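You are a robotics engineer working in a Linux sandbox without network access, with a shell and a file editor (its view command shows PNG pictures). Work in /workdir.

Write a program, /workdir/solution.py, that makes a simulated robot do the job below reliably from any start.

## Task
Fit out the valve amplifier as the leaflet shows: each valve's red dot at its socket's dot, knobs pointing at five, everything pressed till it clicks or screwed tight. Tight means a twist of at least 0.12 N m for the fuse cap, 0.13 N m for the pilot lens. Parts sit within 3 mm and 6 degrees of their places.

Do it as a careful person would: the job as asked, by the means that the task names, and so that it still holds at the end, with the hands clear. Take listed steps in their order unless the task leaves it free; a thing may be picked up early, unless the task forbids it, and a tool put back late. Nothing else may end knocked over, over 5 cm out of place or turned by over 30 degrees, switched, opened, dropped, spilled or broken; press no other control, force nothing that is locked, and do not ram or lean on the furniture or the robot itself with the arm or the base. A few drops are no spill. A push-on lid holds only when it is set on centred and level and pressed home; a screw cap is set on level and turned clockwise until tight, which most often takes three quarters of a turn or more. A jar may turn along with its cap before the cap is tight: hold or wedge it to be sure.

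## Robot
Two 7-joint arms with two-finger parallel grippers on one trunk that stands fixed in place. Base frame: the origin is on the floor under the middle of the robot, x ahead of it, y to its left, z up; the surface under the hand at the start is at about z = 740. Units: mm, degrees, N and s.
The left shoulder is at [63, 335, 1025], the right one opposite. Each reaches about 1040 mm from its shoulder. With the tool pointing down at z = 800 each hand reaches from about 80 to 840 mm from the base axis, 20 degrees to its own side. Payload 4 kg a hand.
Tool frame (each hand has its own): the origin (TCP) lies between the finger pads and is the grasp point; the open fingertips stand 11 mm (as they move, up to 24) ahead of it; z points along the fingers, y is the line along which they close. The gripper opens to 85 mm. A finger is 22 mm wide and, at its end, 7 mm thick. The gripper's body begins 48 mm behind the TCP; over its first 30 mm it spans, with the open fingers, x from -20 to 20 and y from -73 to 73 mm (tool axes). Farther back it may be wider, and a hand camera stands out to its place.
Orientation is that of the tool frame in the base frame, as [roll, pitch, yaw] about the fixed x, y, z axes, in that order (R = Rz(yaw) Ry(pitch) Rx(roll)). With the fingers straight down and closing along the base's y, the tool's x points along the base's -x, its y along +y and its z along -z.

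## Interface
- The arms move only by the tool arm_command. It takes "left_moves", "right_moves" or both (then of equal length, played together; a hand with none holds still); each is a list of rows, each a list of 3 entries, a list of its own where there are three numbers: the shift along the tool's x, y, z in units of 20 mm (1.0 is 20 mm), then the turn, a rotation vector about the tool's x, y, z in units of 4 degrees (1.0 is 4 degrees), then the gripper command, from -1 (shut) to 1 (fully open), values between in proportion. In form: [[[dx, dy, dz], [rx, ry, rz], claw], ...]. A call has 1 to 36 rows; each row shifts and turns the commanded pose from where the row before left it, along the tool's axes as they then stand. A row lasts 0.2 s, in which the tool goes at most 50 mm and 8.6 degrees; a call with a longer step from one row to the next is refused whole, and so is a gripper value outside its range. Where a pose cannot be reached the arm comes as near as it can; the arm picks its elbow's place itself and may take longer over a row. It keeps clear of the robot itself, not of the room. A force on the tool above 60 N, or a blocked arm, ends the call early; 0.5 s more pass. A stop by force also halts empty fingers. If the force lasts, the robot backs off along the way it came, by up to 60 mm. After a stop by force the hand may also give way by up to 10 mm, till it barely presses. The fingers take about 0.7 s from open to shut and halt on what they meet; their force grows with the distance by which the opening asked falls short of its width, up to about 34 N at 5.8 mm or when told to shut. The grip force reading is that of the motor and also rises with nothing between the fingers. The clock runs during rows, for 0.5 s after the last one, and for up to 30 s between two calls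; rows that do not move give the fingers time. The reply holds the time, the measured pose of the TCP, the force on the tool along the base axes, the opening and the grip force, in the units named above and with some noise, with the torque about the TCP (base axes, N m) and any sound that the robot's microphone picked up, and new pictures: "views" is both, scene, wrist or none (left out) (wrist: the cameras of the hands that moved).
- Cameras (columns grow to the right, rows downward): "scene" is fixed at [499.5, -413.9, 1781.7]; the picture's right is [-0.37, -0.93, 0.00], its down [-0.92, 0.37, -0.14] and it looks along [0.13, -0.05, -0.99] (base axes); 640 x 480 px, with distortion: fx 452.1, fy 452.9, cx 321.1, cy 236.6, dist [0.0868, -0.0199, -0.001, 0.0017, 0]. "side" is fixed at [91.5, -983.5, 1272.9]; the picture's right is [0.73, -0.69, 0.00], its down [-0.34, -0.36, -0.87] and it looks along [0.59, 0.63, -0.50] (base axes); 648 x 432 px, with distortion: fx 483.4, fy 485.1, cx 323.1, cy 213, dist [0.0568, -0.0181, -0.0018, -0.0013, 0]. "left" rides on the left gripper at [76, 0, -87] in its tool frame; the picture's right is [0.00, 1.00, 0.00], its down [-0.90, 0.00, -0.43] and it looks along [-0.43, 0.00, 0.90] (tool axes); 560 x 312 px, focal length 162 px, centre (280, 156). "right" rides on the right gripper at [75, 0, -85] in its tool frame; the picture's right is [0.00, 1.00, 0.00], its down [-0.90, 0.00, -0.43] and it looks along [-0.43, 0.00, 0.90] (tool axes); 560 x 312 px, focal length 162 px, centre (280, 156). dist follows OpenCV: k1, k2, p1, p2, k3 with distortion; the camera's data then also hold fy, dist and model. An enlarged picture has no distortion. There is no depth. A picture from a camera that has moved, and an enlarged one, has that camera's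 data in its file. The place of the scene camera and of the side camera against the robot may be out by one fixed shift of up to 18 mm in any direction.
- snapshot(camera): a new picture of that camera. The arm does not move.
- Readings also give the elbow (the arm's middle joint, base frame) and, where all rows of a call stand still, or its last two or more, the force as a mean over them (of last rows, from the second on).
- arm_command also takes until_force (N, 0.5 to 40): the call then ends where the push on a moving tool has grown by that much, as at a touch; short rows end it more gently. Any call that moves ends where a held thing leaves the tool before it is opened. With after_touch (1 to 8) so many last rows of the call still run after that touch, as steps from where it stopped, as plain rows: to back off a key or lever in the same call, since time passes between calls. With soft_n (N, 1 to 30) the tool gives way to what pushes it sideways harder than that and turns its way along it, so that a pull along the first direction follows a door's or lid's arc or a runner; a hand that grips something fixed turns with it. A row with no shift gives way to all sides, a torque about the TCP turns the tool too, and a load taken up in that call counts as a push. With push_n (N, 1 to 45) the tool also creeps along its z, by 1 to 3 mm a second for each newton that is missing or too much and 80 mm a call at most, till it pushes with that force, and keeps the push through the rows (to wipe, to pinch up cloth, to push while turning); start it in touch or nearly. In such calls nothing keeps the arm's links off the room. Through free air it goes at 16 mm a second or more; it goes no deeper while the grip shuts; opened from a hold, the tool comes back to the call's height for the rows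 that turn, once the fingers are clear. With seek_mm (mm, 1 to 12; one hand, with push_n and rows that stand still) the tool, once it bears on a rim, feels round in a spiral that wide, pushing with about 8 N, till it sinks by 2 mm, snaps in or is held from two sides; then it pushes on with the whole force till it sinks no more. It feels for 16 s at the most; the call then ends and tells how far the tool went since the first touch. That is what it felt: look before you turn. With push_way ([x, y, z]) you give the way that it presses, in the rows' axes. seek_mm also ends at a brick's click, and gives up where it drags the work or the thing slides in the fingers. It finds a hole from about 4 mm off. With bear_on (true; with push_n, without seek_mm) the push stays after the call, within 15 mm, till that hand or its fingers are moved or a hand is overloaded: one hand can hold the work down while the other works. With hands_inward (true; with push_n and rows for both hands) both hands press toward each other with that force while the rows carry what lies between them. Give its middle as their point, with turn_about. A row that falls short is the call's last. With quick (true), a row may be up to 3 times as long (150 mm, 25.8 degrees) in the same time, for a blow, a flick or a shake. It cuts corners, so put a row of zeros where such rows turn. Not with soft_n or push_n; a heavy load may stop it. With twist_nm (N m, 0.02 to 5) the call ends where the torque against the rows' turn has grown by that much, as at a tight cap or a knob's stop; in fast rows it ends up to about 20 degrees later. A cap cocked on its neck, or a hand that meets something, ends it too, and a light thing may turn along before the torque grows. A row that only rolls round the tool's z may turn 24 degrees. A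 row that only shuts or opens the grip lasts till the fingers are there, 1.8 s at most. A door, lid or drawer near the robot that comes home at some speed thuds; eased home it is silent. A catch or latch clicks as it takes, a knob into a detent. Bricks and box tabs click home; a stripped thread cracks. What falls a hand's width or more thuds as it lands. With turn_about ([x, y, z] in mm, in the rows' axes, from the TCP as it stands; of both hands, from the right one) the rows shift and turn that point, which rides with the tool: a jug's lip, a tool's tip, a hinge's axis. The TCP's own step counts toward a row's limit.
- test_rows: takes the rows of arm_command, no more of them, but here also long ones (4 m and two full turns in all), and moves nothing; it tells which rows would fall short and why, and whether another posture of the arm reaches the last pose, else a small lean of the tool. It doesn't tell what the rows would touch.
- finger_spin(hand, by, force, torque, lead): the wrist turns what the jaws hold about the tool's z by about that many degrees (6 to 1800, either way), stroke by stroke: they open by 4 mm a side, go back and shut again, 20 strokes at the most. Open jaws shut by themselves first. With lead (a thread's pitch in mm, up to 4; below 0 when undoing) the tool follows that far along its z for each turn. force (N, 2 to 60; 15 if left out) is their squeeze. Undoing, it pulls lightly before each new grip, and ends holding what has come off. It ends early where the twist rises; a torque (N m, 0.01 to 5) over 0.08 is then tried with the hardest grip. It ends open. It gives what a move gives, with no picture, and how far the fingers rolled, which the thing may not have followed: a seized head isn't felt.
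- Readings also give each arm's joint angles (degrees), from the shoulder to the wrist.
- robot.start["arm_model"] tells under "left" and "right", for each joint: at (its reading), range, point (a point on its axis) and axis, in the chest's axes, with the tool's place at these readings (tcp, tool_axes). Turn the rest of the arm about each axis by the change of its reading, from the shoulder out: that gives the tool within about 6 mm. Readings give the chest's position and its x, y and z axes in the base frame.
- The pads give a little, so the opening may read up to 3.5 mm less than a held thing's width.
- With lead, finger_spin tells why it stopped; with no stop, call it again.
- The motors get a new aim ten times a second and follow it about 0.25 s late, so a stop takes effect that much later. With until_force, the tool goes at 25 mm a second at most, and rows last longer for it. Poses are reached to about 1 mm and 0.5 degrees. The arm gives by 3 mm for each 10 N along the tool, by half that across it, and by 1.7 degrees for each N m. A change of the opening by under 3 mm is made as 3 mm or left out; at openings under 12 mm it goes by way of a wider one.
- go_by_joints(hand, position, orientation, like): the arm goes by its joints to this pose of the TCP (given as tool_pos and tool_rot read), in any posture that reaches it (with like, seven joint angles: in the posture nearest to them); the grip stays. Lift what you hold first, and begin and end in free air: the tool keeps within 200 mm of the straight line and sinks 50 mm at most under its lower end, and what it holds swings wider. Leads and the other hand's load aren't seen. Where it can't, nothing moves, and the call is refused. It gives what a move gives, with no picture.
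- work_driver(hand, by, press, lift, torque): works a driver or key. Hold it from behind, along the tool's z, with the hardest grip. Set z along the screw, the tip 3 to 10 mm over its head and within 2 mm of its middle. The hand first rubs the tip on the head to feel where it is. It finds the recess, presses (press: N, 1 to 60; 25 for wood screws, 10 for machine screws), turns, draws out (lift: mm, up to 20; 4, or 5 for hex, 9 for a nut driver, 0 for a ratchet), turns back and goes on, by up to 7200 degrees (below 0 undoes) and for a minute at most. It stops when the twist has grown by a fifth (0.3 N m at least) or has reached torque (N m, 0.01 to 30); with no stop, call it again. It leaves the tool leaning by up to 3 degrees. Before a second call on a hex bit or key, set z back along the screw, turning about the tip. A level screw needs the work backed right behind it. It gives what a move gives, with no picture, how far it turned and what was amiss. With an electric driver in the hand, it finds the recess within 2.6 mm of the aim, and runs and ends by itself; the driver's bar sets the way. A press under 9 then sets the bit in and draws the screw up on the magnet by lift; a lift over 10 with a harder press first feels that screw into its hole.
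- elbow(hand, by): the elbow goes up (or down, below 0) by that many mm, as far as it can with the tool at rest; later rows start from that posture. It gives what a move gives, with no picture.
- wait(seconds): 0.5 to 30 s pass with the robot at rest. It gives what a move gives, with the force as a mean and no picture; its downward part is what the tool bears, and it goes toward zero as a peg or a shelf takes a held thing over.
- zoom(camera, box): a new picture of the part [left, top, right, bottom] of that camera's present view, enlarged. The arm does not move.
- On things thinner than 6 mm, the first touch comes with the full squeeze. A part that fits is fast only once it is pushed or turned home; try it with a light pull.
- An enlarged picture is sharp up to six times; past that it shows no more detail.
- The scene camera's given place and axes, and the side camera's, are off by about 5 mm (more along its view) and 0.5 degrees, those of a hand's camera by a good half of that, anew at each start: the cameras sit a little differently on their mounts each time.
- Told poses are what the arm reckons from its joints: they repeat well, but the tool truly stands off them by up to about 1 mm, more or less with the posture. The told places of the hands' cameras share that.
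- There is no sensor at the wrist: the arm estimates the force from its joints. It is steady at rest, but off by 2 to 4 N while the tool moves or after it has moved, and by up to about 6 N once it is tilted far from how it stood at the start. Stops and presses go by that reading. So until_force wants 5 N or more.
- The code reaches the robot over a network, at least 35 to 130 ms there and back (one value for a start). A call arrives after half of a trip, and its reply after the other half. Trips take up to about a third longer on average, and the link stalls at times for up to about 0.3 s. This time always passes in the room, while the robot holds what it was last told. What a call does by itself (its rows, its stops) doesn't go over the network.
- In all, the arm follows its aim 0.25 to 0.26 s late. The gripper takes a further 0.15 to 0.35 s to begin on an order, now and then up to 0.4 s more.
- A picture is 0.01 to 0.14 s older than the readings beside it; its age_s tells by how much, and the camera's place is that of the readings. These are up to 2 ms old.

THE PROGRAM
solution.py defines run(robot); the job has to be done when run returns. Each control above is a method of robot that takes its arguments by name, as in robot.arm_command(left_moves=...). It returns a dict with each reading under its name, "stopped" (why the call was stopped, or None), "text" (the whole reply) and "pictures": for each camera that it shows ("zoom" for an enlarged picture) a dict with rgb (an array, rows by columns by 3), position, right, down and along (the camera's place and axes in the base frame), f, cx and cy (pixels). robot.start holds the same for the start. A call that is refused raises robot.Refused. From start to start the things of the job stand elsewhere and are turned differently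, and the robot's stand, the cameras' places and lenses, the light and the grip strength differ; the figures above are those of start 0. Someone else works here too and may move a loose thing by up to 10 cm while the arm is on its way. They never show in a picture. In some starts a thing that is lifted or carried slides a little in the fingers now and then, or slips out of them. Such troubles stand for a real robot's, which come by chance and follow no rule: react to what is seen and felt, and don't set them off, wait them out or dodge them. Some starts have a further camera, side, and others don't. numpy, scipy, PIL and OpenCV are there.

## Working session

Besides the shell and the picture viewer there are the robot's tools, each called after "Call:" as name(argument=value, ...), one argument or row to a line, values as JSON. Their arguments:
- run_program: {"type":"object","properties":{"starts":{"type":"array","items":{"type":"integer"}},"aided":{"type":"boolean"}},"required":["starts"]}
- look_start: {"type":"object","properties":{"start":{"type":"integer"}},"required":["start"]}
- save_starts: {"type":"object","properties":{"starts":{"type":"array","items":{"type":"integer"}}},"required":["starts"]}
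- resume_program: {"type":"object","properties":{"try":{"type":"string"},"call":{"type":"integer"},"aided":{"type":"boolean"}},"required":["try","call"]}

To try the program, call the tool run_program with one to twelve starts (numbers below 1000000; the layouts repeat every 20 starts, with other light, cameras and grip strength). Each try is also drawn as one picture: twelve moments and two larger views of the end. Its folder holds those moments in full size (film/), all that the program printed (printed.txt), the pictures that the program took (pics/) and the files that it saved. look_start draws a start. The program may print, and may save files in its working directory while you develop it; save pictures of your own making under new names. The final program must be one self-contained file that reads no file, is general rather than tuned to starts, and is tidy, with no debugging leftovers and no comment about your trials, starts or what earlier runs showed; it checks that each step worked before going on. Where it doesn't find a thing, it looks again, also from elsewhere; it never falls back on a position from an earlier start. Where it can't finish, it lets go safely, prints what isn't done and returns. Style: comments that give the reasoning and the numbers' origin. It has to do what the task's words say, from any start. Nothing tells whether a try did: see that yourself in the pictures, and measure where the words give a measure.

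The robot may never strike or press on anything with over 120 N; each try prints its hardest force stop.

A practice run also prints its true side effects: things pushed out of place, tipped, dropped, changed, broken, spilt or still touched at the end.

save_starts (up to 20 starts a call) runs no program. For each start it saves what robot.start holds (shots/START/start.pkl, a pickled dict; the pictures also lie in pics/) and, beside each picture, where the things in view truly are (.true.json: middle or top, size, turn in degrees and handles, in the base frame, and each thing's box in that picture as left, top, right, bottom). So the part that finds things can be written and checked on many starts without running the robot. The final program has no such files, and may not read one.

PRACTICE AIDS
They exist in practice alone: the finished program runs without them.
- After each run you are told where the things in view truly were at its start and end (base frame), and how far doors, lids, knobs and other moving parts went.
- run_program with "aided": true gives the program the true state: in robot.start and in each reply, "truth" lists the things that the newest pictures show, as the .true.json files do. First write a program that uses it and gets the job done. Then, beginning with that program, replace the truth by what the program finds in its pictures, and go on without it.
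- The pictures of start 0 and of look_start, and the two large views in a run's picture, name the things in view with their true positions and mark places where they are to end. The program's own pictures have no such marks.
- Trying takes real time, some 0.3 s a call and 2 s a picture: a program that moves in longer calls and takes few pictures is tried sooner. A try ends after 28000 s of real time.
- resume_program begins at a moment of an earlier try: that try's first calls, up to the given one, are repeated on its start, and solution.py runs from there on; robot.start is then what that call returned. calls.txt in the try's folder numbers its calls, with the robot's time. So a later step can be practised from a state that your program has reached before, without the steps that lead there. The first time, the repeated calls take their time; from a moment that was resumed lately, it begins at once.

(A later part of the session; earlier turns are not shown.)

```bash
cd /workdir; sed -n 1000,1380p solution.py
```

```text
        for goal, goal_axes in poses:
            turning = Rotation.from_matrix(axes.T @ goal_axes).as_rotvec()
            n = int(max(np.linalg.norm(goal - position) / step, np.degrees(np.linalg.norm(turning)) / 8.4)) + 1
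            for _ in range(n):
                rows.append([(axes.T @ (goal - position) / n / 20).tolist(), (np.degrees(turning) / n / 4).tolist()])
                axes = axes @ Rotation.from_rotvec(turning / n).as_matrix()
            position = goal
        rows += [[[0, 0, 0], [0, 0, 0]]] * 2  # the arm is still creeping half a second after its last step
        for first in range(0, len(rows), 36):
            self.send(rows[first:first + 36], **options)
            if self.stopped:
                return False
        # The joints stick by up to 0.7 mm either way, so a reading corrects the aim only in part.
        error = Rotation.from_matrix(self.axes @ axes.T).as_rotvec()
        share = 0.3 if self.is_at(position, axes) else 1.0
        self.aim = position + share * (self.position - position), Rotation.from_rotvec(share * error).as_matrix() @ axes
        return True

    def go(self, position, axes=None, step=40.0, **options):
        """A short straight move that has to arrive."""
        if not self.follow([(position, self.aim[1] if axes is None else axes)], step, **options):
            raise Trouble(self.stopped)

    def traverse(self, poses):
        """A long way that has to be gone to its end. The arm moves its joints as little as it can, so
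        its elbow drifts out and down toward the boxes on the side bench, fastest with the hand tilted
        by 40 degrees or more. It is raised again at the end, and between short stretches of that kind."""
        first = 0
        for last, (_, axes) in enumerate(poses, 1):
            if last == len(poses) or last - first >= 4 and angle_between(axes[:, 2], -UP) > 40:
                if not self.follow(poses[first:last], 45):
                    raise Trouble(self.stopped)
                first, line = last, self.position - self.links[2] * self.axes[:, 2] - self.shoulder
                if angle_between(np.cross(line, self.elbow - self.shoulder), np.cross(line, UP)) > 30:
                    self.read(self.robot.elbow(hand="right", by=300))
                    self.aim = self.position, self.axes

    @property
    def twisted(self):
        """Rows can lead the arm through a straight wrist, or an upright upper arm, into the mirror
        image of its posture. Its joints then end elsewhere than reckoned."""
        return self.joints[5] < -20 or abs(self.joints[0]) > 120

    def untwist(self):
        """Gives the arm a fresh posture. Going by its joints, the hand may stray by 200 mm and sink by
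        50, so it is first drawn up and in, with its last joint eased away from its end."""
        position, axes = self.nimble + 150 * UP, attitude(-20, 10)
        above = vec(*self.position[:2], max(self.position[2], self.nimble[2] + 20))
        eased = [self.axes @ turn(UP, share * self.joints[6]) for share in (0.07, 0.5)]
        self.follow(zip((above, position), eased))
        if np.linalg.norm(self.position - position) < 100:
            like = azimuth_of(position - self.shoulder), 25, 0, 80, *self.wrist_joints(position, axes)[1:]
            with contextlib.suppress(self.robot.Refused):
                self.read(self.robot.go_by_joints(
                    hand="right", position=position.tolist(), like=[float(q) for q in like],
                    orientation=Rotation.from_matrix(axes).as_euler("xyz", degrees=True).tolist()))
            self.aim = self.position, self.axes

    def feel(self, position, force=6.0):
        """Creeps toward the position; tells whether it touched something on the way."""
        return not self.follow([(position, self.aim[1])], 2.0, until_force=force)

    def press(self, force, rows=10, **options):
        """Pushes straight down, giving way sideways so that the part finds its own line."""
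        self.rest(rows, push_n=force, push_way=(self.axes.T @ -UP).tolist(), **options)

    def grip(self, opening):
        self.opening = opening
        self.rest()

    def picture(self, point=None, across=170.0):
        """An enlarged picture that is `across` mm high at the point."""
        seen = ((point - self.position) @ self.axes - self.eye) @ self.eye_axes
        scale, whole = self.first.f / max(seen[2], 1), vec(*self.first.rgb.shape[1::-1])
        half = whole / 2 * np.clip(across * scale / whole[1], 1 / 6, 1)
        middle = np.clip(self.first.centre + scale * seen[:2], half, whole - half)
        reply = self.robot.zoom(camera="right", box=[*(middle - half).tolist(), *(middle + half).tolist()])
        hand = Thing(fingers(round(self.width)), self.position, self.axes)
        return Picture(reply["pictures"]["zoom"], self.camera, hand)


# ---------------------------------------------------------------- ways to hold a part

# width: between the pads. depths: of the fingertips below the top, the best first. home: the
# foot's height over the plate when fitted. entry: how much higher it may first touch something.
# loose: how much higher it may rest when it is in its hole. push: the force that takes it
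# home. ending: how one knows that it is there.
Handling = collections.namedtuple("Handling", "width depths home entry loose push ending")
HANDLING = {
    RECTIFIER: Handling(29, (34, 28, 22), 1.8, 12, 9, 30, "click"),
    POWER: Handling(31, (34, 28, 22), 1.8, 12, 9, 30, "click"),
    PREAMP: Handling(21, (28, 22, 17), 1.5, 14, 6, 22, "click"),
    CAN: Handling(29, (26, 20), 4.5, 54, 1.5, 22, "click"),
    KNOB: Handling(12, (9, 7), 4, 12, 2, 18, "click"),
    BULB: Handling(10.5, (11, 9), 0, 10, 1, 10, "depth"),
    FUSE: Handling(6.3, (8, 6), -11.5, 21, 11, 8, "depth"),
    CAP: Handling(19.5, (11,), 3.2, 19, 2, 6, "tight"),
    LENS: Handling(19, (18, 15), 3, 23, 2, 6, "tight"),
    RAIL: Handling(9.5, (19,), -19.5, 21, 19, 20, "depth"),  # its bar feels square: 8 mm over flats, 11 over corners
}
GAPS = (3.5, 6, 10)  # between each open finger and the part

# The tool's pose in the part's frame, the width between the pads, and the opening on the way there.
Hold = collections.namedtuple("Hold", "position axes width opening")


def way_in(axes):
    """The steepest direction, upward, that leaves the part midway between the fingers."""
    return unit(UP - axes[..., 1] * axes[..., 2:, 1])


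def rate_poses(positions, axes, width, arm, relief):
    """For each tool pose: what it costs to grip or let go there (infinite where the hand can't be),
    and the best opening."""
    costs, openings = np.full(positions.shape[:-1], np.inf), np.zeros(positions.shape[:-1])
    trial = arm.reaches(positions, axes) & arm.reaches(positions + 60 * UP, axes, 0.5) & (axes[..., 2, 2] < 0)
    trial[trial] = relief.room(hand_points(width), positions[trial], axes[trial]) > 0
    rise = 30 - relief.gaps(hand_points(width + 20), positions[trial], axes[trial], 10)  # on the way there
    trial[trial] = arm.reaches(positions[trial] + np.outer(rise, UP), axes[trial], 0)
    for gap in GAPS:
        points, room = hand_points(width, width + 2 * gap), np.zeros(trial.shape)
        room[trial] = relief.room(points, positions[trial], axes[trial])
        tilted = (room > 0) & (np.abs(axes[..., 2, 1]) > 0.1)
        on_the_way = positions[tilted] + 25 * way_in(axes[tilted])
        room[tilted] = np.minimum(room[tilted], relief.room(points, on_the_way, axes[tilted]))
        # Things are placed to about a millimetre, so the first few millimetres of room count most.
        cost = 10 / np.maximum(room, 1e-9) + 8 / gap
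        better = (room > 0) & (cost < costs)
        costs[better], openings[better] = cost[better], width + 2 * gap
        trial &= room > 0
    for position, shunned_axes in arm.shunned:
        costs += 6 * (np.linalg.norm(positions - position, axis=-1) < 8) * (np.sum(axes * shunned_axes, (-2, -1)) > 2.9)
    return costs + np.abs(arm.wrist_joints(positions, axes)[3]) / 150, openings


class Holds:
    """A table of holds. The fingers' middle line runs through `points`, and the tips reach `past` them."""

    def __init__(self, width, axes, points, past, costs):
        self.width, self.axes, self.costs = width, axes, costs
        self.positions = points - axes[..., 2] * (fingertip(width) - past)[..., None]

    def rate(self, part, arm, relief):
        return rate_poses(part.at(self.positions), part.axes @ self.axes, self.width, arm, relief)

    def best(self, costs, openings):
        """The least cost, with the holds' own added, and its hold."""
        costs = costs + self.costs
        i = np.unravel_index(costs.argmin(), costs.shape)
        return costs[i], Hold(self.positions[i], self.axes[i], self.width, openings[i])


@functools.lru_cache(None)
def top_holds(shape):
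    """Holds of a standing part, a row for each heading. The closing line stays level, or the pads
    would tilt the part. A valve feels eight-sided, with a corner at its dot, and turns in the
    fingers unless it is held by two flats. A part that is screwed has to be on the tool's axis."""
    if shape is RAIL:
        return rail_holds()
    how = HANDLING[shape]
    headings = np.arange(22.5, 360, 45) if shape.dot else np.arange(0, 360, 15) if shape.turned else vec(0, 180)
    pitch, depth = grid((0, 8, -8, 12, -12, 16, -16, 20, -20, 26, -26, 34, -34, 44, -44), how.depths).T
    past = np.minimum(10, 0.4 * depth)
    costs = np.abs(pitch) / 12 + (max(how.depths) - depth) / 10
    return Holds(how.width, attitude(headings[:, None], pitch), np.outer(shape.length - depth + past, UP), past, costs)


def sets_down(shape, hold, down):
    """Whether the hand, in this hold, stays above the bench when the part's direction `down` points down."""
    under = 0 if down[2] < -0.7 else shape.length if down[2] > 0.7 else shape.hull[:, 1].max()
    points = hand_points(hold.width, hold.width + 20)
    doubt = -0.06 * np.minimum(points[:, 2], 0)  # the hand may be 3 degrees off
    lowest = hold.position @ down + (points @ (hold.axes.T @ down) + doubt).max()
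    return lowest < under - 1.5 and abs(hold.axes[:, 1] @ down) < 0.1


def underside(hold):
    """The direction across the part that points down when it is laid down from this hold."""
    return level(azimuth_of(hold.axes[:, 2]))


@functools.lru_cache(None)
def side_holds(shape, down):
    """Holds across a part that lies with its azimuth `down` toward the bench, or stands on its head
    (None). Pitch counts from its top. Those that let it be stood up at once cost least, then those
    that let it be laid down. A knob may be caught by its skirt or by its pointer."""
    width, length = 31 if shape is KNOB else round(2 * shape.radius, 1), shape.length
    if down is None:
        spins, pitches = range(0, 360, 20), (126, 135, 145, 160, 180)
    else:
        spins, pitches = down + vec(0, 15, -15, 30, -30), (45, 54, 62, 70, 80, 90, 105, 120, 135)
    pasts = (8, 5, 2.5, 0.5) + ((-2, -4.5, -7, -9.5) if length < 35 else ())
    spin, flip, pitch, share, past = grid(spins, (0, 180), pitches, (0.3, 0.42, 0.55, 0.68, 0.8), pasts).T
    axes = attitude(spin + flip, np.where(flip, -pitch, pitch))
    # Only a corner of the pads, 22 mm wide, reaches round a thin part. They cover its axis between these two marks.
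    sine, cosine = np.sin(np.radians(pitch)) + 1e-9, np.abs(np.cos(np.radians(pitch))) + 1e-9
    lean = np.where(pitch < 90, 1, -1)
    near, far, deep = np.maximum(-past / cosine, -11 / sine), np.minimum(11 / sine, 16), past * sine + 11 * cosine
    heights = share * length - lean * (near + far) / 2
    toward_palm = np.where(pitch < 90, length - heights, heights) * cosine + shape.radius * sine
    on_skirt = share * length - (far - near) / 2 < (9 if shape is KNOB else length)
    fits = (deep > 0.4) & (toward_palm + past - fingertip(width) < 44) & on_skirt
    costs = np.abs(pitch - 65) / 20 + 6 * np.abs(share - 0.55)
    costs += np.minimum(np.exp(1 - past / 2.5), 2.5) + 1 / np.maximum(deep, 0.4)
    costs += 0 if down is None else np.abs(spin - down) / 15
    holds = Holds(width, axes[fits], np.outer(heights[fits], UP), past[fits], costs[fits])
    for i, hold in enumerate(Hold(*pose, width, 0) for pose in zip(holds.positions, holds.axes)):
        holds.costs[i] += 0 if sets_down(shape, hold, -UP) else 6 if sets_down(shape, hold, underside(hold)) else 12
    return holds


@functools.lru_cache(None)
def end_holds(shape, down):
    """Holds of a lying part by its two ends, for one that has no room beside it. The pads, 22 mm
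    wide, may be off its middle."""
    flip, lean, off, past = grid((1, -1), (0, 10, -10, 20, -20, 32, -32, 45, -45), (0, 3, -3, 6, -6), (6, 3, 0.8)).T
    closing, way = np.outer(flip, UP), level(down + lean)
    points = level(down + lean + 90) * off[:, None] + UP * shape.length / 2
    costs = 7 + np.abs(lean) / 20 + np.abs(off) / 3 + 3 / past
    return Holds(shape.length, np.stack([np.cross(closing, way), closing, way], -1), points, past, costs)


@functools.lru_cache(None)
def rail_holds():
    """Holds of a rail by the middle of its bar, a row for each lean along it. The stand is so far off
    that the hand may have to lean across the bar as well; the first column doesn't."""
    flip, pitch = grid((0, 180), (10, 18, 26, 34)).T
    roll = np.array(sorted(range(-30, 31, 2), key=abs))
    axes = attitude(flip[:, None], pitch[:, None], roll)
    costs = pitch[:, None] / 20 + np.abs(roll) / 4
    return Holds(HANDLING[RAIL].width, axes, UP * 136 + 0 * axes[..., 2], np.full(axes.shape[:2], 15.0), costs)


def far_holds(part, outward):
    """Holds of a part at the end of the arm's reach, with the fingers nearly in line with the forearm
    and their lowest corner just above the bench. A part that lies askew will turn between them."""
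    pitch, past, lift = grid(range(24, 60, 2), (6, 2), (2, 4, 7)).T
    axes, hull = attitude(outward, pitch), part.at(part.shape.hull)
    heights = hull[:, 2].min() + lift + 11 * np.sin(np.radians(pitch)) + past * np.cos(np.radians(pitch))
    points = part.middle + np.outer(heights - part.middle[2], UP)
    costs = 8 + pitch / 12 + 3 / past + lift / 10
    return Holds(np.ptp(hull @ level(outward + 90)), part.axes.T @ axes, part.local(points), past, costs)


def holds_for(part, shoulder):
    """The tables of holds that suit the part as it rests."""
    down, line = round(azimuth_of(-part.axes[2])), part.middle - shoulder
    if part.standing:
        tables = [top_holds(part.shape)]
    elif part.inverted:
        tables = [side_holds(part.shape, None)]
    else:
        tables = [side_holds(part.shape, down), end_holds(part.shape, down)]
    # Up to 850 mm from the shoulder the hand can still lean by as little as 25 degrees.
    if np.linalg.norm(line[:2]) > 850:
        tables.append(far_holds(part, azimuth_of(line)))
    return [holds for holds in tables if holds.width + 2 * max(GAPS) < 85]


# ---------------------------------------------------------------- getting about and looking


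def red_dots(picture):
    """The middles of the small round red patches, in pixels."""
    r, g = np.float32(picture.rgb.transpose(2, 0, 1)[:2])
    count, labels, boxes, _ = cv2.connectedComponentsWithStats(np.uint8((r - g > 0.3 * (r + g + 10)) & (r > 90)))
    found = []
    for i in range(1, count):
        x, y, w, h, area = boxes[i]
        if area >= max(12, 0.6 * w * h) and min(x, y) > 3 and x + w < r.shape[1] - 3 and y + h < r.shape[0] - 3:
            near = np.s_[y - 3:y + h + 3, x - 3:x + w + 3]
            redness, inside = (r - g)[near], labels[near] == i
            weight = ramp(redness, np.median(redness[~inside]), np.percentile(redness[inside], 70))
            row, column = ndimage.center_of_mass(weight * ndimage.binary_dilation(inside, iterations=2))
            found.append(vec(column + x - 3, row + y - 3))
    return np.array(found).reshape(-1, 2)


def seated(home, socket_dot, picture):
    """The fitted valve as a picture from the front shows it, or None. The socket holds its foot, so
    its two dots, measured against the socket's, give its turn and its lean to within a degree."""
    shape, pixels = home.shape, red_dots(picture)
    glass = np.linalg.norm(shape.solids[-1].corners[0, :2])
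    dots = np.array([(shape.dot[0] + 1, 0, shape.dot[1]), (0.8 * glass, 0, shape.length - 0.13 * glass)])
    offs = np.array([min(picture.on_level(pixels, point[2]) - point, key=np.linalg.norm, default=99 * UP)
                     for point in (socket_dot, *home.at(dots))])
    if np.linalg.norm(offs, axis=1).max() > 9:
        return None

    def posed(turning):
        return Thing(shape, home.foot, Rotation.from_rotvec(turning).as_matrix() @ home.axes)

    rays = unit(home.at(dots) + offs[1:] - offs[0] - picture.eye)
    return posed(least_squares(lambda x: np.cross(posed(x).at(dots) - picture.eye, rays).ravel(), np.zeros(3)).x)


def chassis_in(pictures, level_z):
    """The chassis, from the pattern of the six red dots at its sockets; None if no picture has it."""
    best, least = None, 6 * 4.0
    for picture in pictures:
        dots = picture.on_level(red_dots(picture), level_z + PLATE)
        for first, third in itertools.permutations(dots, 2):
            guess = upright(CHASSIS, 0 * UP, azimuth_of(first - third) - 90)
            guess.foot = (first + third) / 2 - guess.at(SOCKET_DOTS[1])
            misfit = np.linalg.norm(guess.at(SOCKET_DOTS)[:, None] - dots, axis=-1).min(1).sum()
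            if misfit < least and abs(guess.yaw) < 90:  # the pattern is the same from behind
                best, least = guess, misfit
    return best


def calibrate(chassis, pictures, camera):
    """Finds the chassis' place and the camera's error together, from the dots seen from all round."""
    seen = []
    for picture in pictures:
        pixels = red_dots(picture)
        off = np.linalg.norm(picture.on_level(pixels, chassis.foot[2])[:, None] - chassis.at(SOCKET_DOTS), axis=-1)
        if (off.min(1) < 16).any():
            seen.append((picture, pixels[off.min(1) < 16], off.argmin(1)[off.min(1) < 16]))

    def misses(x):
        dots = upright(CHASSIS, x[6:9], x[9]).at(SOCKET_DOTS)
        for picture in pictures:
            picture.correct(x[:6])
        return np.concatenate([(p.on_level(pixels, x[8]) - dots[which])[:, :2].ravel() for p, pixels, which in seen])

    result = least_squares(misses, np.r_[camera.error, chassis.foot, chassis.yaw], loss="soft_l1", f_scale=0.3)
    if len(seen) < 4 or np.median(np.abs(misses(result.x))) > 1:
        raise Trouble("the sockets' dots don't agree between the pictures")
    camera.error, chassis = result.x[:6], upright(CHASSIS, result.x[6:9], result.x[9])
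    # The plate is the colour reference: a warm grey, with 5 % more red and 14 % less blue than green.
    plate = chassis.at(np.insert(grid(np.arange(-90, 20, 6), np.arange(-170, 170, 6)), 2, 0, 1))
    colours = [p.rgb[tuple(np.int32(p.pixels(plate[p.shows(plate)])).T[::-1])] for p, _, _ in seen]
    camera.neutral = (np.median(np.concatenate(colours), 0) + 3) * np.exp([-0.05, 0, 0.145])
    return chassis


class Scout:
    """Moves the hand about above the bench and keeps the knowledge of the bench up to date."""

    def __init__(self, robot):
        self.robot, self.arm = robot, Arm(robot)
        self.bench, self.reliefs = None, {}
        self.held = self.hold = self.taken = None  # the part in the tool's frame, the hold, the part as it was found
        self.shifted = set()  # the shapes that have been pushed
        self.dead_ends = []  # parts as they lay where they could not be taken

    def relief(self, *but):
        if not self.bench:
            return Relief(740)  # the level that the robot is told
        key = (*self.bench.things(*but), self.bench.clutter.tobytes())
        if key not in self.reliefs:
            self.reliefs = dict(list(self.reliefs.items())[-3:])
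            self.reliefs[key] = Relief(self.bench.level, key[:-1], self.bench.clutter)
        return self.reliefs[key]

    def route(self, start, end, points, relief):
        """Poses that lead from above one pose to above the other, 22 mm clear of everything. To keep
        within its joints the hand may turn either way round, tilt early or late, and draw in toward
        the robot at either end before it turns."""
        begin, finish = np.r_[start[0], angles_of(start[1])], np.r_[end[0], angles_of(end[1])]
        short = wrap(finish[3] - begin[3])
        pulls = sorted(grid((0, 120, 240), (0, 120, 240), (0, 35, -35)), key=lambda p: np.abs(p).sum())
        swings = short, short - np.sign(short) * 360
        for (first, last, veer), swing, power in itertools.product(pulls, swings, (1, 3, 1 / 3)):
            finish[3] = begin[3] + swing
            inner = [pose + np.r_[pull * level(azimuth_of(self.arm.shoulder - pose[:3]) + veer), 0, 0, 0]
                     for pose, pull in ((begin, first), (finish, last))]
            stops, rows = [begin, *inner, finish], [begin]
            for a, b in zip(stops, stops[1:]):
                steps = max(np.linalg.norm((b - a)[:3]) / 30, np.abs(b - a)[3:].sum() / 7)
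                t = np.linspace(0, 1, int(np.ceil(steps)) + 1)[1:, None]
                rows += list(a + (b - a) * t ** vec(1, 1, 1, 1, power, power))
            positions, axes = np.array(rows)[:, :3], attitude(*np.array(rows).T[3:])
            low = positions[:, 2] + (points @ axes[:, 2].T).min(0) - relief.level - 25  # above a stray lying part
            z = positions[:, 2] + np.maximum(0, 22 - np.minimum(relief.gaps(points, positions, axes, 10), low))
            z = ndimage.maximum_filter1d(z, 3)
            positions[:, 2] = np.minimum(np.maximum.accumulate(z), np.maximum.accumulate(z[::-1])[::-1])
            last_joint = self.arm.wrist_joints(positions, axes)[3]
            if self.arm.reaches(positions, axes, 0)[1:].all() and (np.abs(np.diff(last_joint)) < 90).all():
                return list(zip(positions, axes))
        return None
```

```bash
cd /workdir; sed -n 1380,1790p solution.py
```

```text
        return None

    def outline(self):
        """Points on the hand and on what it holds, in the tool's frame."""
        if self.held:
            return np.r_[hand_points(self.arm.width), self.held.at(self.held.shape.hull[::3])]
        return hand_points(self.arm.width, self.arm.opening)

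    def rise(self):
        """Lifts the hand till its load is clear, or till its empty fingers are free to open and shut."""
        (position, axes), points = self.arm.aim, self.outline() if self.held else hand_points(0, 28, 56, 85)
        gap = self.relief().gaps(points, position[None], axes[None], 3)[0]
        if gap < 4:
            self.arm.go(position + UP * (6 - gap), step=20)

    def cross(self, position, axes):
        """Goes to above the pose, by way of the middle of the arm's range if need be; tells whether it got there."""
        arm, relief, points = self.arm, self.relief(), self.outline()
        poses = self.route(arm.aim, (position, axes), points, relief)
        if not poses:
            middle = arm.nimble, attitude(-20, 10)
            legs = self.route(arm.aim, middle, points, relief), self.route(middle, (position, axes), points, relief)
            if not all(legs):
                raise Trouble("the arm has no way there")
            poses = legs[0] + legs[1]
        arm.traverse(poses)
        if not arm.is_at(*poses[-1]) and np.linalg.norm(arm.position - poses[-1][0]) < 20:
            arm.traverse(poses[-1:])
        return arm.is_at(*poses[-1])

    def travel(self, position, axes):
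        """Straight up, across, and straight down to the pose."""
        if self.arm.twisted or not self.cross(position, axes):
            self.arm.untwist()
            if not self.cross(position, axes):
                raise Trouble("the arm does not get there")
        if np.linalg.norm(self.arm.aim[0] - position) > 1:
            self.arm.go(position, axes, 25)

    def look(self, point, across, *offsets, heading=0, pitch=15):
        """A picture of the point, with the camera at about the first of these offsets from it that
        can be had. Higher up, and nearer to the robot or farther from it, will do where the arm must."""
        arm = self.arm
        inward = -level(azimuth_of(point - arm.shoulder))
        # The columns: which offset, its scale, a shift toward the robot, the hand's heading and its pitch.
        choices = grid(range(len(offsets)), (1, 1.2, 1.5), (0, 40, -40, 90, -90, 160), range(-180, 180, 30),
                       (-10, 5, 15, 25, 35, 45))
        eyes = point + np.array(offsets)[choices[:, 0].astype(int)] * choices[:, 1:2] + inward * choices[:, 2:3]
        known = {tuple(a): attitude(*a) for a in np.unique(choices[:, 3:], axis=0)}
        axes = np.array([known[tuple(a)] for a in choices[:, 3:]])
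        positions = eyes - axes @ arm.eye
        seen = np.einsum("ni,nij->nj", unit(point - eyes), axes) @ arm.eye_axes
        # The fingers begin 12 degrees below the picture's middle.
        good = arm.reaches(positions, axes) & (seen[:, 1] < 0.03) & (seen[:, 2] > 0.85)
        cost = np.abs(choices[:, :3]) @ [1, 3, 0.03]
        cost += np.abs(wrap(choices[:, 3] - heading)) / (150 if heading == 0 else 30)
        cost += np.abs(choices[:, 4] - pitch) / (40 if pitch == 15 else 10)
        for i in sorted(np.flatnonzero(good), key=lambda i: cost[i]):
            if self.relief().gaps(self.outline(), positions[i:i + 1], axes[i:i + 1], 10)[0] > 22:
                self.travel(positions[i], axes[i])
                return arm.picture(point, across)
        raise Trouble("the camera can't get there")

    def overviews(self, points):
        """Pictures of the bench from 360 mm above those of the points that the arm can get to."""
        self.arm.opening, pictures = 85, []
        for point in points:
            with contextlib.suppress(Trouble):
                pictures.append(self.look(point, 300, 360 * UP))
        return pictures

    def sweep(self, shift=0.0):
        """Twelve pictures that cover the right arm's part of the bench."""
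        z = self.bench.level if self.bench else 740
        return self.overviews([vec(x + shift, y + shift, z) for x, way in ((430, 1), (600, -1), (770, 1))
                               for y in (-830, -600, -370, -140)[::way]])

    def find_chassis(self):
        for shift in (0, -50, 40):
            pictures = self.sweep(shift)
            chassis = chassis_in(pictures, 740)
            if chassis:
                break
        else:
            raise Trouble("the chassis is not to be seen")
        self.bench, middle = Bench(chassis), chassis.at(SOCKET_DOTS.mean(0))
        # Turning the hand shows the camera's sideways error, tilting it the error in depth.
        close = [self.look(middle, 150, vec(*offset), heading=heading, pitch=pitch) for heading, pitch, offset in (
            (60, 15, (0, 20, 240)), (-90, 15, (0, -20, 240)), (0, 15, (0, 0, 175)), (0, 45, (-100, 0, 200)),
            (30, 45, (-80, -50, 200)), (0, -10, (55, 0, 200)), (180, 15, (-30, 0, 220)))]
        self.bench = Bench(calibrate(chassis, pictures + close, self.arm.camera))
        return pictures

    def close_look(self, thing, azimuths=(), border=0):
        """A close picture from straight above, or at a slant from the first azimuth with a clear view."""
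        points = thing.at(UP * np.linspace(0.2, 1, 5)[:, None] * thing.shape.length)
        offsets = [level(a) * 140 + UP * (150 + thing.shape.length * thing.standing / 2) for a in azimuths]
        offsets.sort(key=lambda o: sum(t.hides(points, thing.middle + o).sum() for t in self.bench.things(thing)))
        above = UP * (190 + thing.shape.length * thing.standing / 2)
        return self.look(thing.middle, max(2.4 * thing.shape.size + border, 80), *offsets or [above])

    def side_looks(self, thing, sides, border=0):
        """A close picture from each side (a choice of azimuths) that the arm can get to."""
        pictures = []
        for azimuths in sides:
            with contextlib.suppress(Trouble):
                pictures.append(self.close_look(thing, azimuths, border))
        return pictures

    def examine(self, part):
        """What close pictures make of a part: None if it isn't there. From above alone, the green
        half of a lying lens would pass for a standing one."""
        self.arm.opening = 85
        found = self.study(part) if part.upset or part.shape is LENS and not part.checked else self.measure(part)
        if found:
            if self.end_for_end(found, part):
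                found.foot, found.axes = found.top, found.axes * [1, -1, -1]
            found.checked, found.upset = True, part.upset and not found.standing
        return found

    def end_for_end(self, found, part):
        """Whether a new reading of the part has its ends mixed up. The fuse's are alike and keep the
        names that they had; those of a can or the cap have to be looked at."""
        if found.shape is FUSE:
            return found.axes[:, 2] @ part.axes[:, 2] < -0.5
        if found.shape in (CAN, CAP) and abs(found.axes[2, 2]) < 0.5:
            sides = azimuth_of(found.axes[:, 2]) + vec(0, 180)[:, None]
        else:
            sides = [vec(180, 120, -120, 60, -60)] if found.shape is CAP and part.upset else []
        return sum(top_likeness(found, view) for view in self.side_looks(found, sides)) < 0

    def measure(self, part):
        """The place of a part that stands or lies about where it is thought to, and a standing valve's turn."""
        views, others, way = [self.close_look(part)], self.bench.things(part), azimuth_of(part.axes[:, 2])
        if part.shape.dot and part.standing:
            way = (with_dot(self.bench.recognise(part, views), views, others) or part).yaw
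            views.append(self.close_look(part, way + vec(0, 20, -20, 180, 40, -40, 150, -150)))
        elif part.shape.dot:
            views.append(self.close_look(part, way + vec(90, -90, 45, -45, 135, -135)))
        found = self.bench.recognise(part, views)
        score = found.score
        if score < LEAST_SCORE:
            return None
        if found.shape.dot and found.standing:
            rough, fine = with_dot(found, views, others), with_dot(centred(found, views[1]), views[1:], others)
            if not rough:
                return None
            head_on = fine and abs(unit((views[1].eye - found.middle)[:2]) @ rough.axes[:2, 0]) > 0.75
            found = upright(found.shape, found.foot, (fine if head_on else rough).yaw)
        found.score = score
        return found

    def study(self, part):
        """The pose of an upset part, from above and from three sides. Its score is its prominence."""
        bench, sides = self.bench, vec(180, 60, -60)[:, None] + vec(0, 25, -25, 50, -50)
        views = [self.close_look(part, border=60), *self.side_looks(part, sides, 60)]
        found = bench.make_out(part, views)
        if found:
            found.score = prominence(found, views, bench.things(part, bench.ledge))
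        return found if found and found.score > 0.25 else None

    def verify(self, part):
        """Lists what close pictures make of the part in its stead, and returns that."""
        found = self.examine(part)
        self.bench.replace(part, found)
        return self.verify(found) if found and part.upset and found.shape.dot and found.standing else found

    def take_stock(self, pictures, widely=False, upset=False):
        """Finds what is missing in the pictures and checks each find from close by. A wrong find
        may have stood in the way of a right one, so the search is then made anew."""
        bench = self.bench
        for _ in range(8):
            bench.loose = [t for t in bench.loose if t.checked or t.shape not in KIT]
            bench.search(pictures, widely)
            for part in [t for t in bench.parts(*KIT) if not t.checked]:
                part.upset = upset and part.shape is not RAIL
                found = self.verify(part)
                if not found:
                    bench.mistaken.append(part)
                elif found.shape is not part.shape:
                    rivals = [t for t in bench.parts(found.shape) if t.checked]
                    if len(rivals) + sum(t.shape is found.shape for t in bench.fitted) > KIT[found.shape]:
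                        bench.mistaken.append(part)
                        bench.replace(min(rivals, key=lambda t: t.score))
                if not found or found.shape is not part.shape:
                    break
            else:
                break
        bench.loose, bench.mistaken = [t for t in bench.loose if t.checked or t.shape not in KIT], []
        bench.map_clutter(pictures)

    def find_fallen(self, shape, pictures, near):
        """Looks for a missing part wherever something new has appeared, and lists the best match."""
        best = None
        for guess in self.bench.novelties(shape, pictures, near)[:4]:
            guess.upset = True
            found = self.examine(guess)
            if found and found.shape is shape and not any(overlap(found, t) for t in self.bench.parts(*KIT)):
                best = max(best or found, found, key=lambda t: t.score)
                if best.score > 0.6:
                    break
        if best:
            self.bench.loose.append(best)
            if shape.dot and best.standing:
                self.verify(best)
            self.bench.map_clutter(pictures)

    def look_again(self, lost, wanted=()):
        """Brings the knowledge of the bench up to date, till the lost things and all parts of the
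        wanted shapes are found: first round the lost things, then everywhere, then from other places."""
        bench, upset = self.bench, any(thing.upset for thing in lost)
        unknown = {shape: bench.missing(shape) - sum(t.shape is shape and t not in bench.loose for t in lost)
                   for shape in {**HOLDERS, **KIT}}
        unknown.update(dict.fromkeys(wanted, 0))
        for shift, widely in ((None, False), (0, False), (-60, True)):
            pictures = self.overviews([bench.ground(t.middle[None])[0] for t in lost])
            pictures += [] if shift is None else self.sweep(shift)
            for thing in [*lost, *bench.gone(pictures)]:
                bench.replace(thing)
            if pictures:
                self.take_stock(pictures, widely, upset or widely)
                for shape in SMALL_PARTS if upset or shift is not None else []:
                    for _ in range(bench.missing(shape) - unknown[shape]):
                        self.find_fallen(shape, pictures, lost[0].middle if lost else bench.chassis.foot)
                if all(bench.missing(shape) <= count for shape, count in unknown.items()):
                    return

    def survey(self):
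        """Finds the chassis and the kit. A part that isn't found would be in the way unseen, so it is
        looked for at once."""
        self.take_stock(self.find_chassis())
        wanted = [shape for shape in KIT if self.bench.missing(shape)]
        if wanted:
            self.look_again([], wanted)


# ---------------------------------------------------------------- moving parts about


SLIDE = 28  # a carried part may slide down between the pads by about this much before it is lost

# A move of the shut fingertips that shifts a part, and the part as it should then lie.
Stroke = collections.namedtuple("Stroke", "cost after start axes travel rolled")


def in_hand(shape, hold):
    """The part in the tool's frame."""
    return Thing(shape, -hold.position @ hold.axes, hold.axes.T)


def distance(one, other):
    """How far two readings of a part are apart at its ends, or at a knob's pointer."""
    ends = np.array([[0, 0, 0], UP * one.shape.length, [one.shape.radius * (not one.shape.turned), 0, 0]])
    return np.linalg.norm(one.at(ends) - other.at(ends), axis=1).max()


def knocked(part):
    """The part, marked as one that may now rest any way up."""
    part.upset = True
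    return part


def grips(width, hold):
    """Whether the opening is that of the hold. The pads give, and a part is not as thick everywhere."""
    return 0.7 * hold.width - 1.5 < width < hold.width + 2.5


def tool_for(held, feet, axes):
    """The tool poses that bring the held part to these feet and axes."""
    tool_axes = axes @ held.axes.T
    return feet - tool_axes @ held.foot, tool_axes


class Mover(Scout):
    def approach(self, part, position, axes, opening):
        """Brings the hand to just above the part. Someone may have moved the part meanwhile, so it
        is looked for from there; that view is a poor one, so a doubt is settled from farther up."""
        checked = part not in self.bench.parts(*KIT)
        while True:
            self.rise()
            self.arm.grip(opening)
            self.travel(position, axes)
            if checked:
                return
            view = self.arm.picture(part.middle, 3 * part.shape.size + 30)
            now = fit(part, [view], self.bench.things(part, self.bench.ledge), step=1, finest=0.5)
            if now.score > LEAST_SCORE and distance(now, part) < 3:
                return
            now, checked = self.examine(part), True
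            if not now or distance(now, part) > 2:
                raise Trouble(f"the {part.shape.name} is no longer where it was", part)

    def grasp(self, part, hold):
        arm, axes = self.arm, part.axes @ hold.axes
        position, way = part.at(hold.position), way_in(axes)
        tips = position[2] + (fingers(round(hold.opening)).hull @ axes[2]).min()
        above = way * (part.at(part.shape.hull)[:, 2].max() + 8 - tips) / way[2]
        arm.shunned.append((position, axes))  # till it has worked
        self.approach(part, position + above, axes, hold.opening)
        if not arm.follow([(position, axes)], 5, until_force=8):
            arm.go(position + above, axes)
            raise Trouble(f"the fingers met something on their way to the {part.shape.name}", knocked(part))
        if part.shape.radius < 6 and not part.standing:
            # There is no height to spare beside so thin a part: the fingers shut just clear of the bench.
            arm.feel(position - 5 * UP, 5)
            arm.go(arm.position + UP * (0.6 + 0.3 * max(arm.force[2], 0)), axes, 3)
        # The pads will centre the part along the closing line; across it, the hand's own error stays.
        held = in_hand(part.shape, hold).moved((position - arm.position) @ axes * [1, 0, 1])
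        arm.grip(0)
        if not grips(arm.width, hold):
            arm.grip(hold.opening)
            raise Trouble(f"the fingers did not shut to the width of the {part.shape.name}", knocked(part))
        arm.shunned.pop()
        self.held, self.hold, self.taken = held, hold, part
        self.bench.replace(part)

    def carried(self):
        """The held part in the base frame."""
        arm, held = self.arm, self.held
        return Thing(held.shape, arm.position + arm.axes @ held.foot, arm.axes @ held.axes)

    def let_go(self, opening):
        """The fingers first open only a little: a tall part that the release sets rocking comes to rest
        between them."""
        self.arm.opening = self.arm.width + 5
        self.arm.rest(5)
        self.arm.grip(opening)
        self.arm.aim, self.held = (self.arm.position, self.arm.axes), None
        self.rise()

    def ways_down(self):
        """The attitudes in which the held part can be put down, and their costs. Best is stood up and
        facing as it has to in the end, then lying across the arm's line, then as it was taken."""
        shape, hold, taken, yaws = self.held.shape, self.hold, self.taken, np.arange(0, 360, 15.0)
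        ways = [(taken.axes, 8)] if not taken.standing else []
        if taken.standing or sets_down(shape, hold, -UP):
            facing_counts = taken.standing and bool(shape.dot or not shape.turned)
            ways.append((np.eye(3), np.abs(wrap(yaws - 180 * bool(shape.dot))) / 40 * facing_counts))
        if not taken.standing and sets_down(shape, hold, underside(hold)):
            ways.append((turn([0, 1, 0], 90 + shape.droop) @ turn(UP, -azimuth_of(underside(hold))), 4))
        attitudes = np.array([turn(UP, yaw) @ axes for axes, _ in ways for yaw in yaws])
        lies = np.abs(attitudes[:, 2, 2]) < 0.7
        across = np.abs(np.abs(wrap(azimuth_of(attitudes[:, :, 2].T) + 30)) - 105) / 30 * lies
        return attitudes, np.concatenate([cost + 0 * yaws for _, cost in ways]) + across

    def put_down(self):
        """Sets the held part down on a free spot near the robot."""
        arm, bench, shape, relief = self.arm, self.bench, self.held.shape, self.relief()
        attitudes, costs = self.ways_down()
        spots = bench.chassis.at(np.insert(grid(np.arange(-420, -110, 25), np.arange(-480, 230, 25)), 2, -PLATE, 1))
        reach = shape.radius + 28 if attitudes[costs.argmin(), 2, 2] > 0.7 else shape.size + 25
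        disc = np.concatenate([level(np.arange(0, 360, 15)) * r for r in np.arange(0, reach, 10)])
        spots = spots[relief.under(spots[:, None] + disc, 10).max(1) < bench.level + 1]
        # The arm is at its most nimble about 450 mm from the shoulder.
        order = np.linalg.norm(spots[:, :2] - arm.shoulder[:2] - (390, -230), axis=1)
        if shape in BIG_VALVES:  # should it topple, it is not to set another part rolling, nor to fall off the bench
            near = [covers(t, spots, shape.length + 20) for t in bench.parts(*KIT)]
            order += 200 * np.any([bench.chassis.local(spots)[:, 0] < -330, *near], 0)
        spots = spots[np.argsort(order)]
        feet = np.array([resting(shape, 0 * UP, axes).foot for axes in attitudes])
        best = np.inf, None, None
        for spot in spots[::3][:25]:
            positions, axes = tool_for(self.held, spot + feet, attitudes)
            # The bench itself is found by touch, so 2 mm of its margin are waived.
            found, openings = rate_poses(positions + 2 * UP, axes, self.hold.width, arm, relief)
            found[~arm.reaches(positions + 150 * UP, axes, 0.5)] = np.inf  # the way there leads over the other parts
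            i = np.argmin(found + costs)
            if found[i] + costs[i] < best[0]:
                best = found[i] + costs[i], Thing(shape, spot + feet[i], attitudes[i]), openings[i]
            if best[0] < costs.min() + 4.5:
                break
        cost, part, opening = best
        if not np.isfinite(cost):
            raise Trouble(f"there is no room to put the {shape.name} down")
        position, axes = tool_for(self.held, part.foot, part.axes)
        self.travel(position + SLIDE * UP, axes)
        if not arm.feel(position - SLIDE * UP, 5) or not grips(arm.width, self.hold):
            raise Trouble(f"the {shape.name} did not come down on the bench")
        part.upset = self.taken.upset
        bench.loose.append(part)
        self.let_go(opening)
        if not self.verify(part):
            raise Trouble(f"the {shape.name} did not stay where it was put", knocked(part))

    def restage(self, part, hold):
        """Moves a part to where it is easier to take."""
        self.grasp(part, hold)
        self.put_down()

    def easiest_hold(self, part, relief):
        tables = holds_for(part, self.arm.shoulder)
        return min((holds.best(*holds.rate(part, self.arm, relief)) for holds in tables), key=lambda b: b[0])

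    def strokes(self, part):
        """Ways to shift a thing with the shut fingertips. A lying part is pushed by an end, along itself
        or along a wall that it will line up with, or is rolled under them, by half of their travel. A
        holder may be moved once, by two thirds of the 50 mm that the task allows."""
        bench, along, load = self.bench, azimuth_of(part.axes[:, 2]), [part]
        if part.shape in HOLDERS:
            moves = [(part.yaw + side, 32, False) for side in range(0, 360, 90) if part.shape not in self.shifted]
            load += [t for t in bench.parts(*KIT) if covers(part, t.middle[None])[0]]
        elif part.standing:
            moves = [(way, length, False) for way in range(0, 360, 45) for length in (20, 40)]
        else:
            walls = [wall.yaw + a for wall in [bench.chassis, *bench.parts(*HOLDERS)] for a in range(0, 360, 90)
                     if covers(wall, part.middle[None], 40)[0]]
            ways = [along, along + 180] + [way for way in walls if 3 < abs(wrap(2 * (way - along))) / 2 < 30]
            moves = [(along + side, 16, True) for side in (90, -90)]
            moves += itertools.product(ways, (30, 55, 85, 120), [False])
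        whole, without = self.relief(), self.relief(*load)
        firm = self.relief(*load, *[t for t in bench.parts(*KIT) if not t.standing])
```

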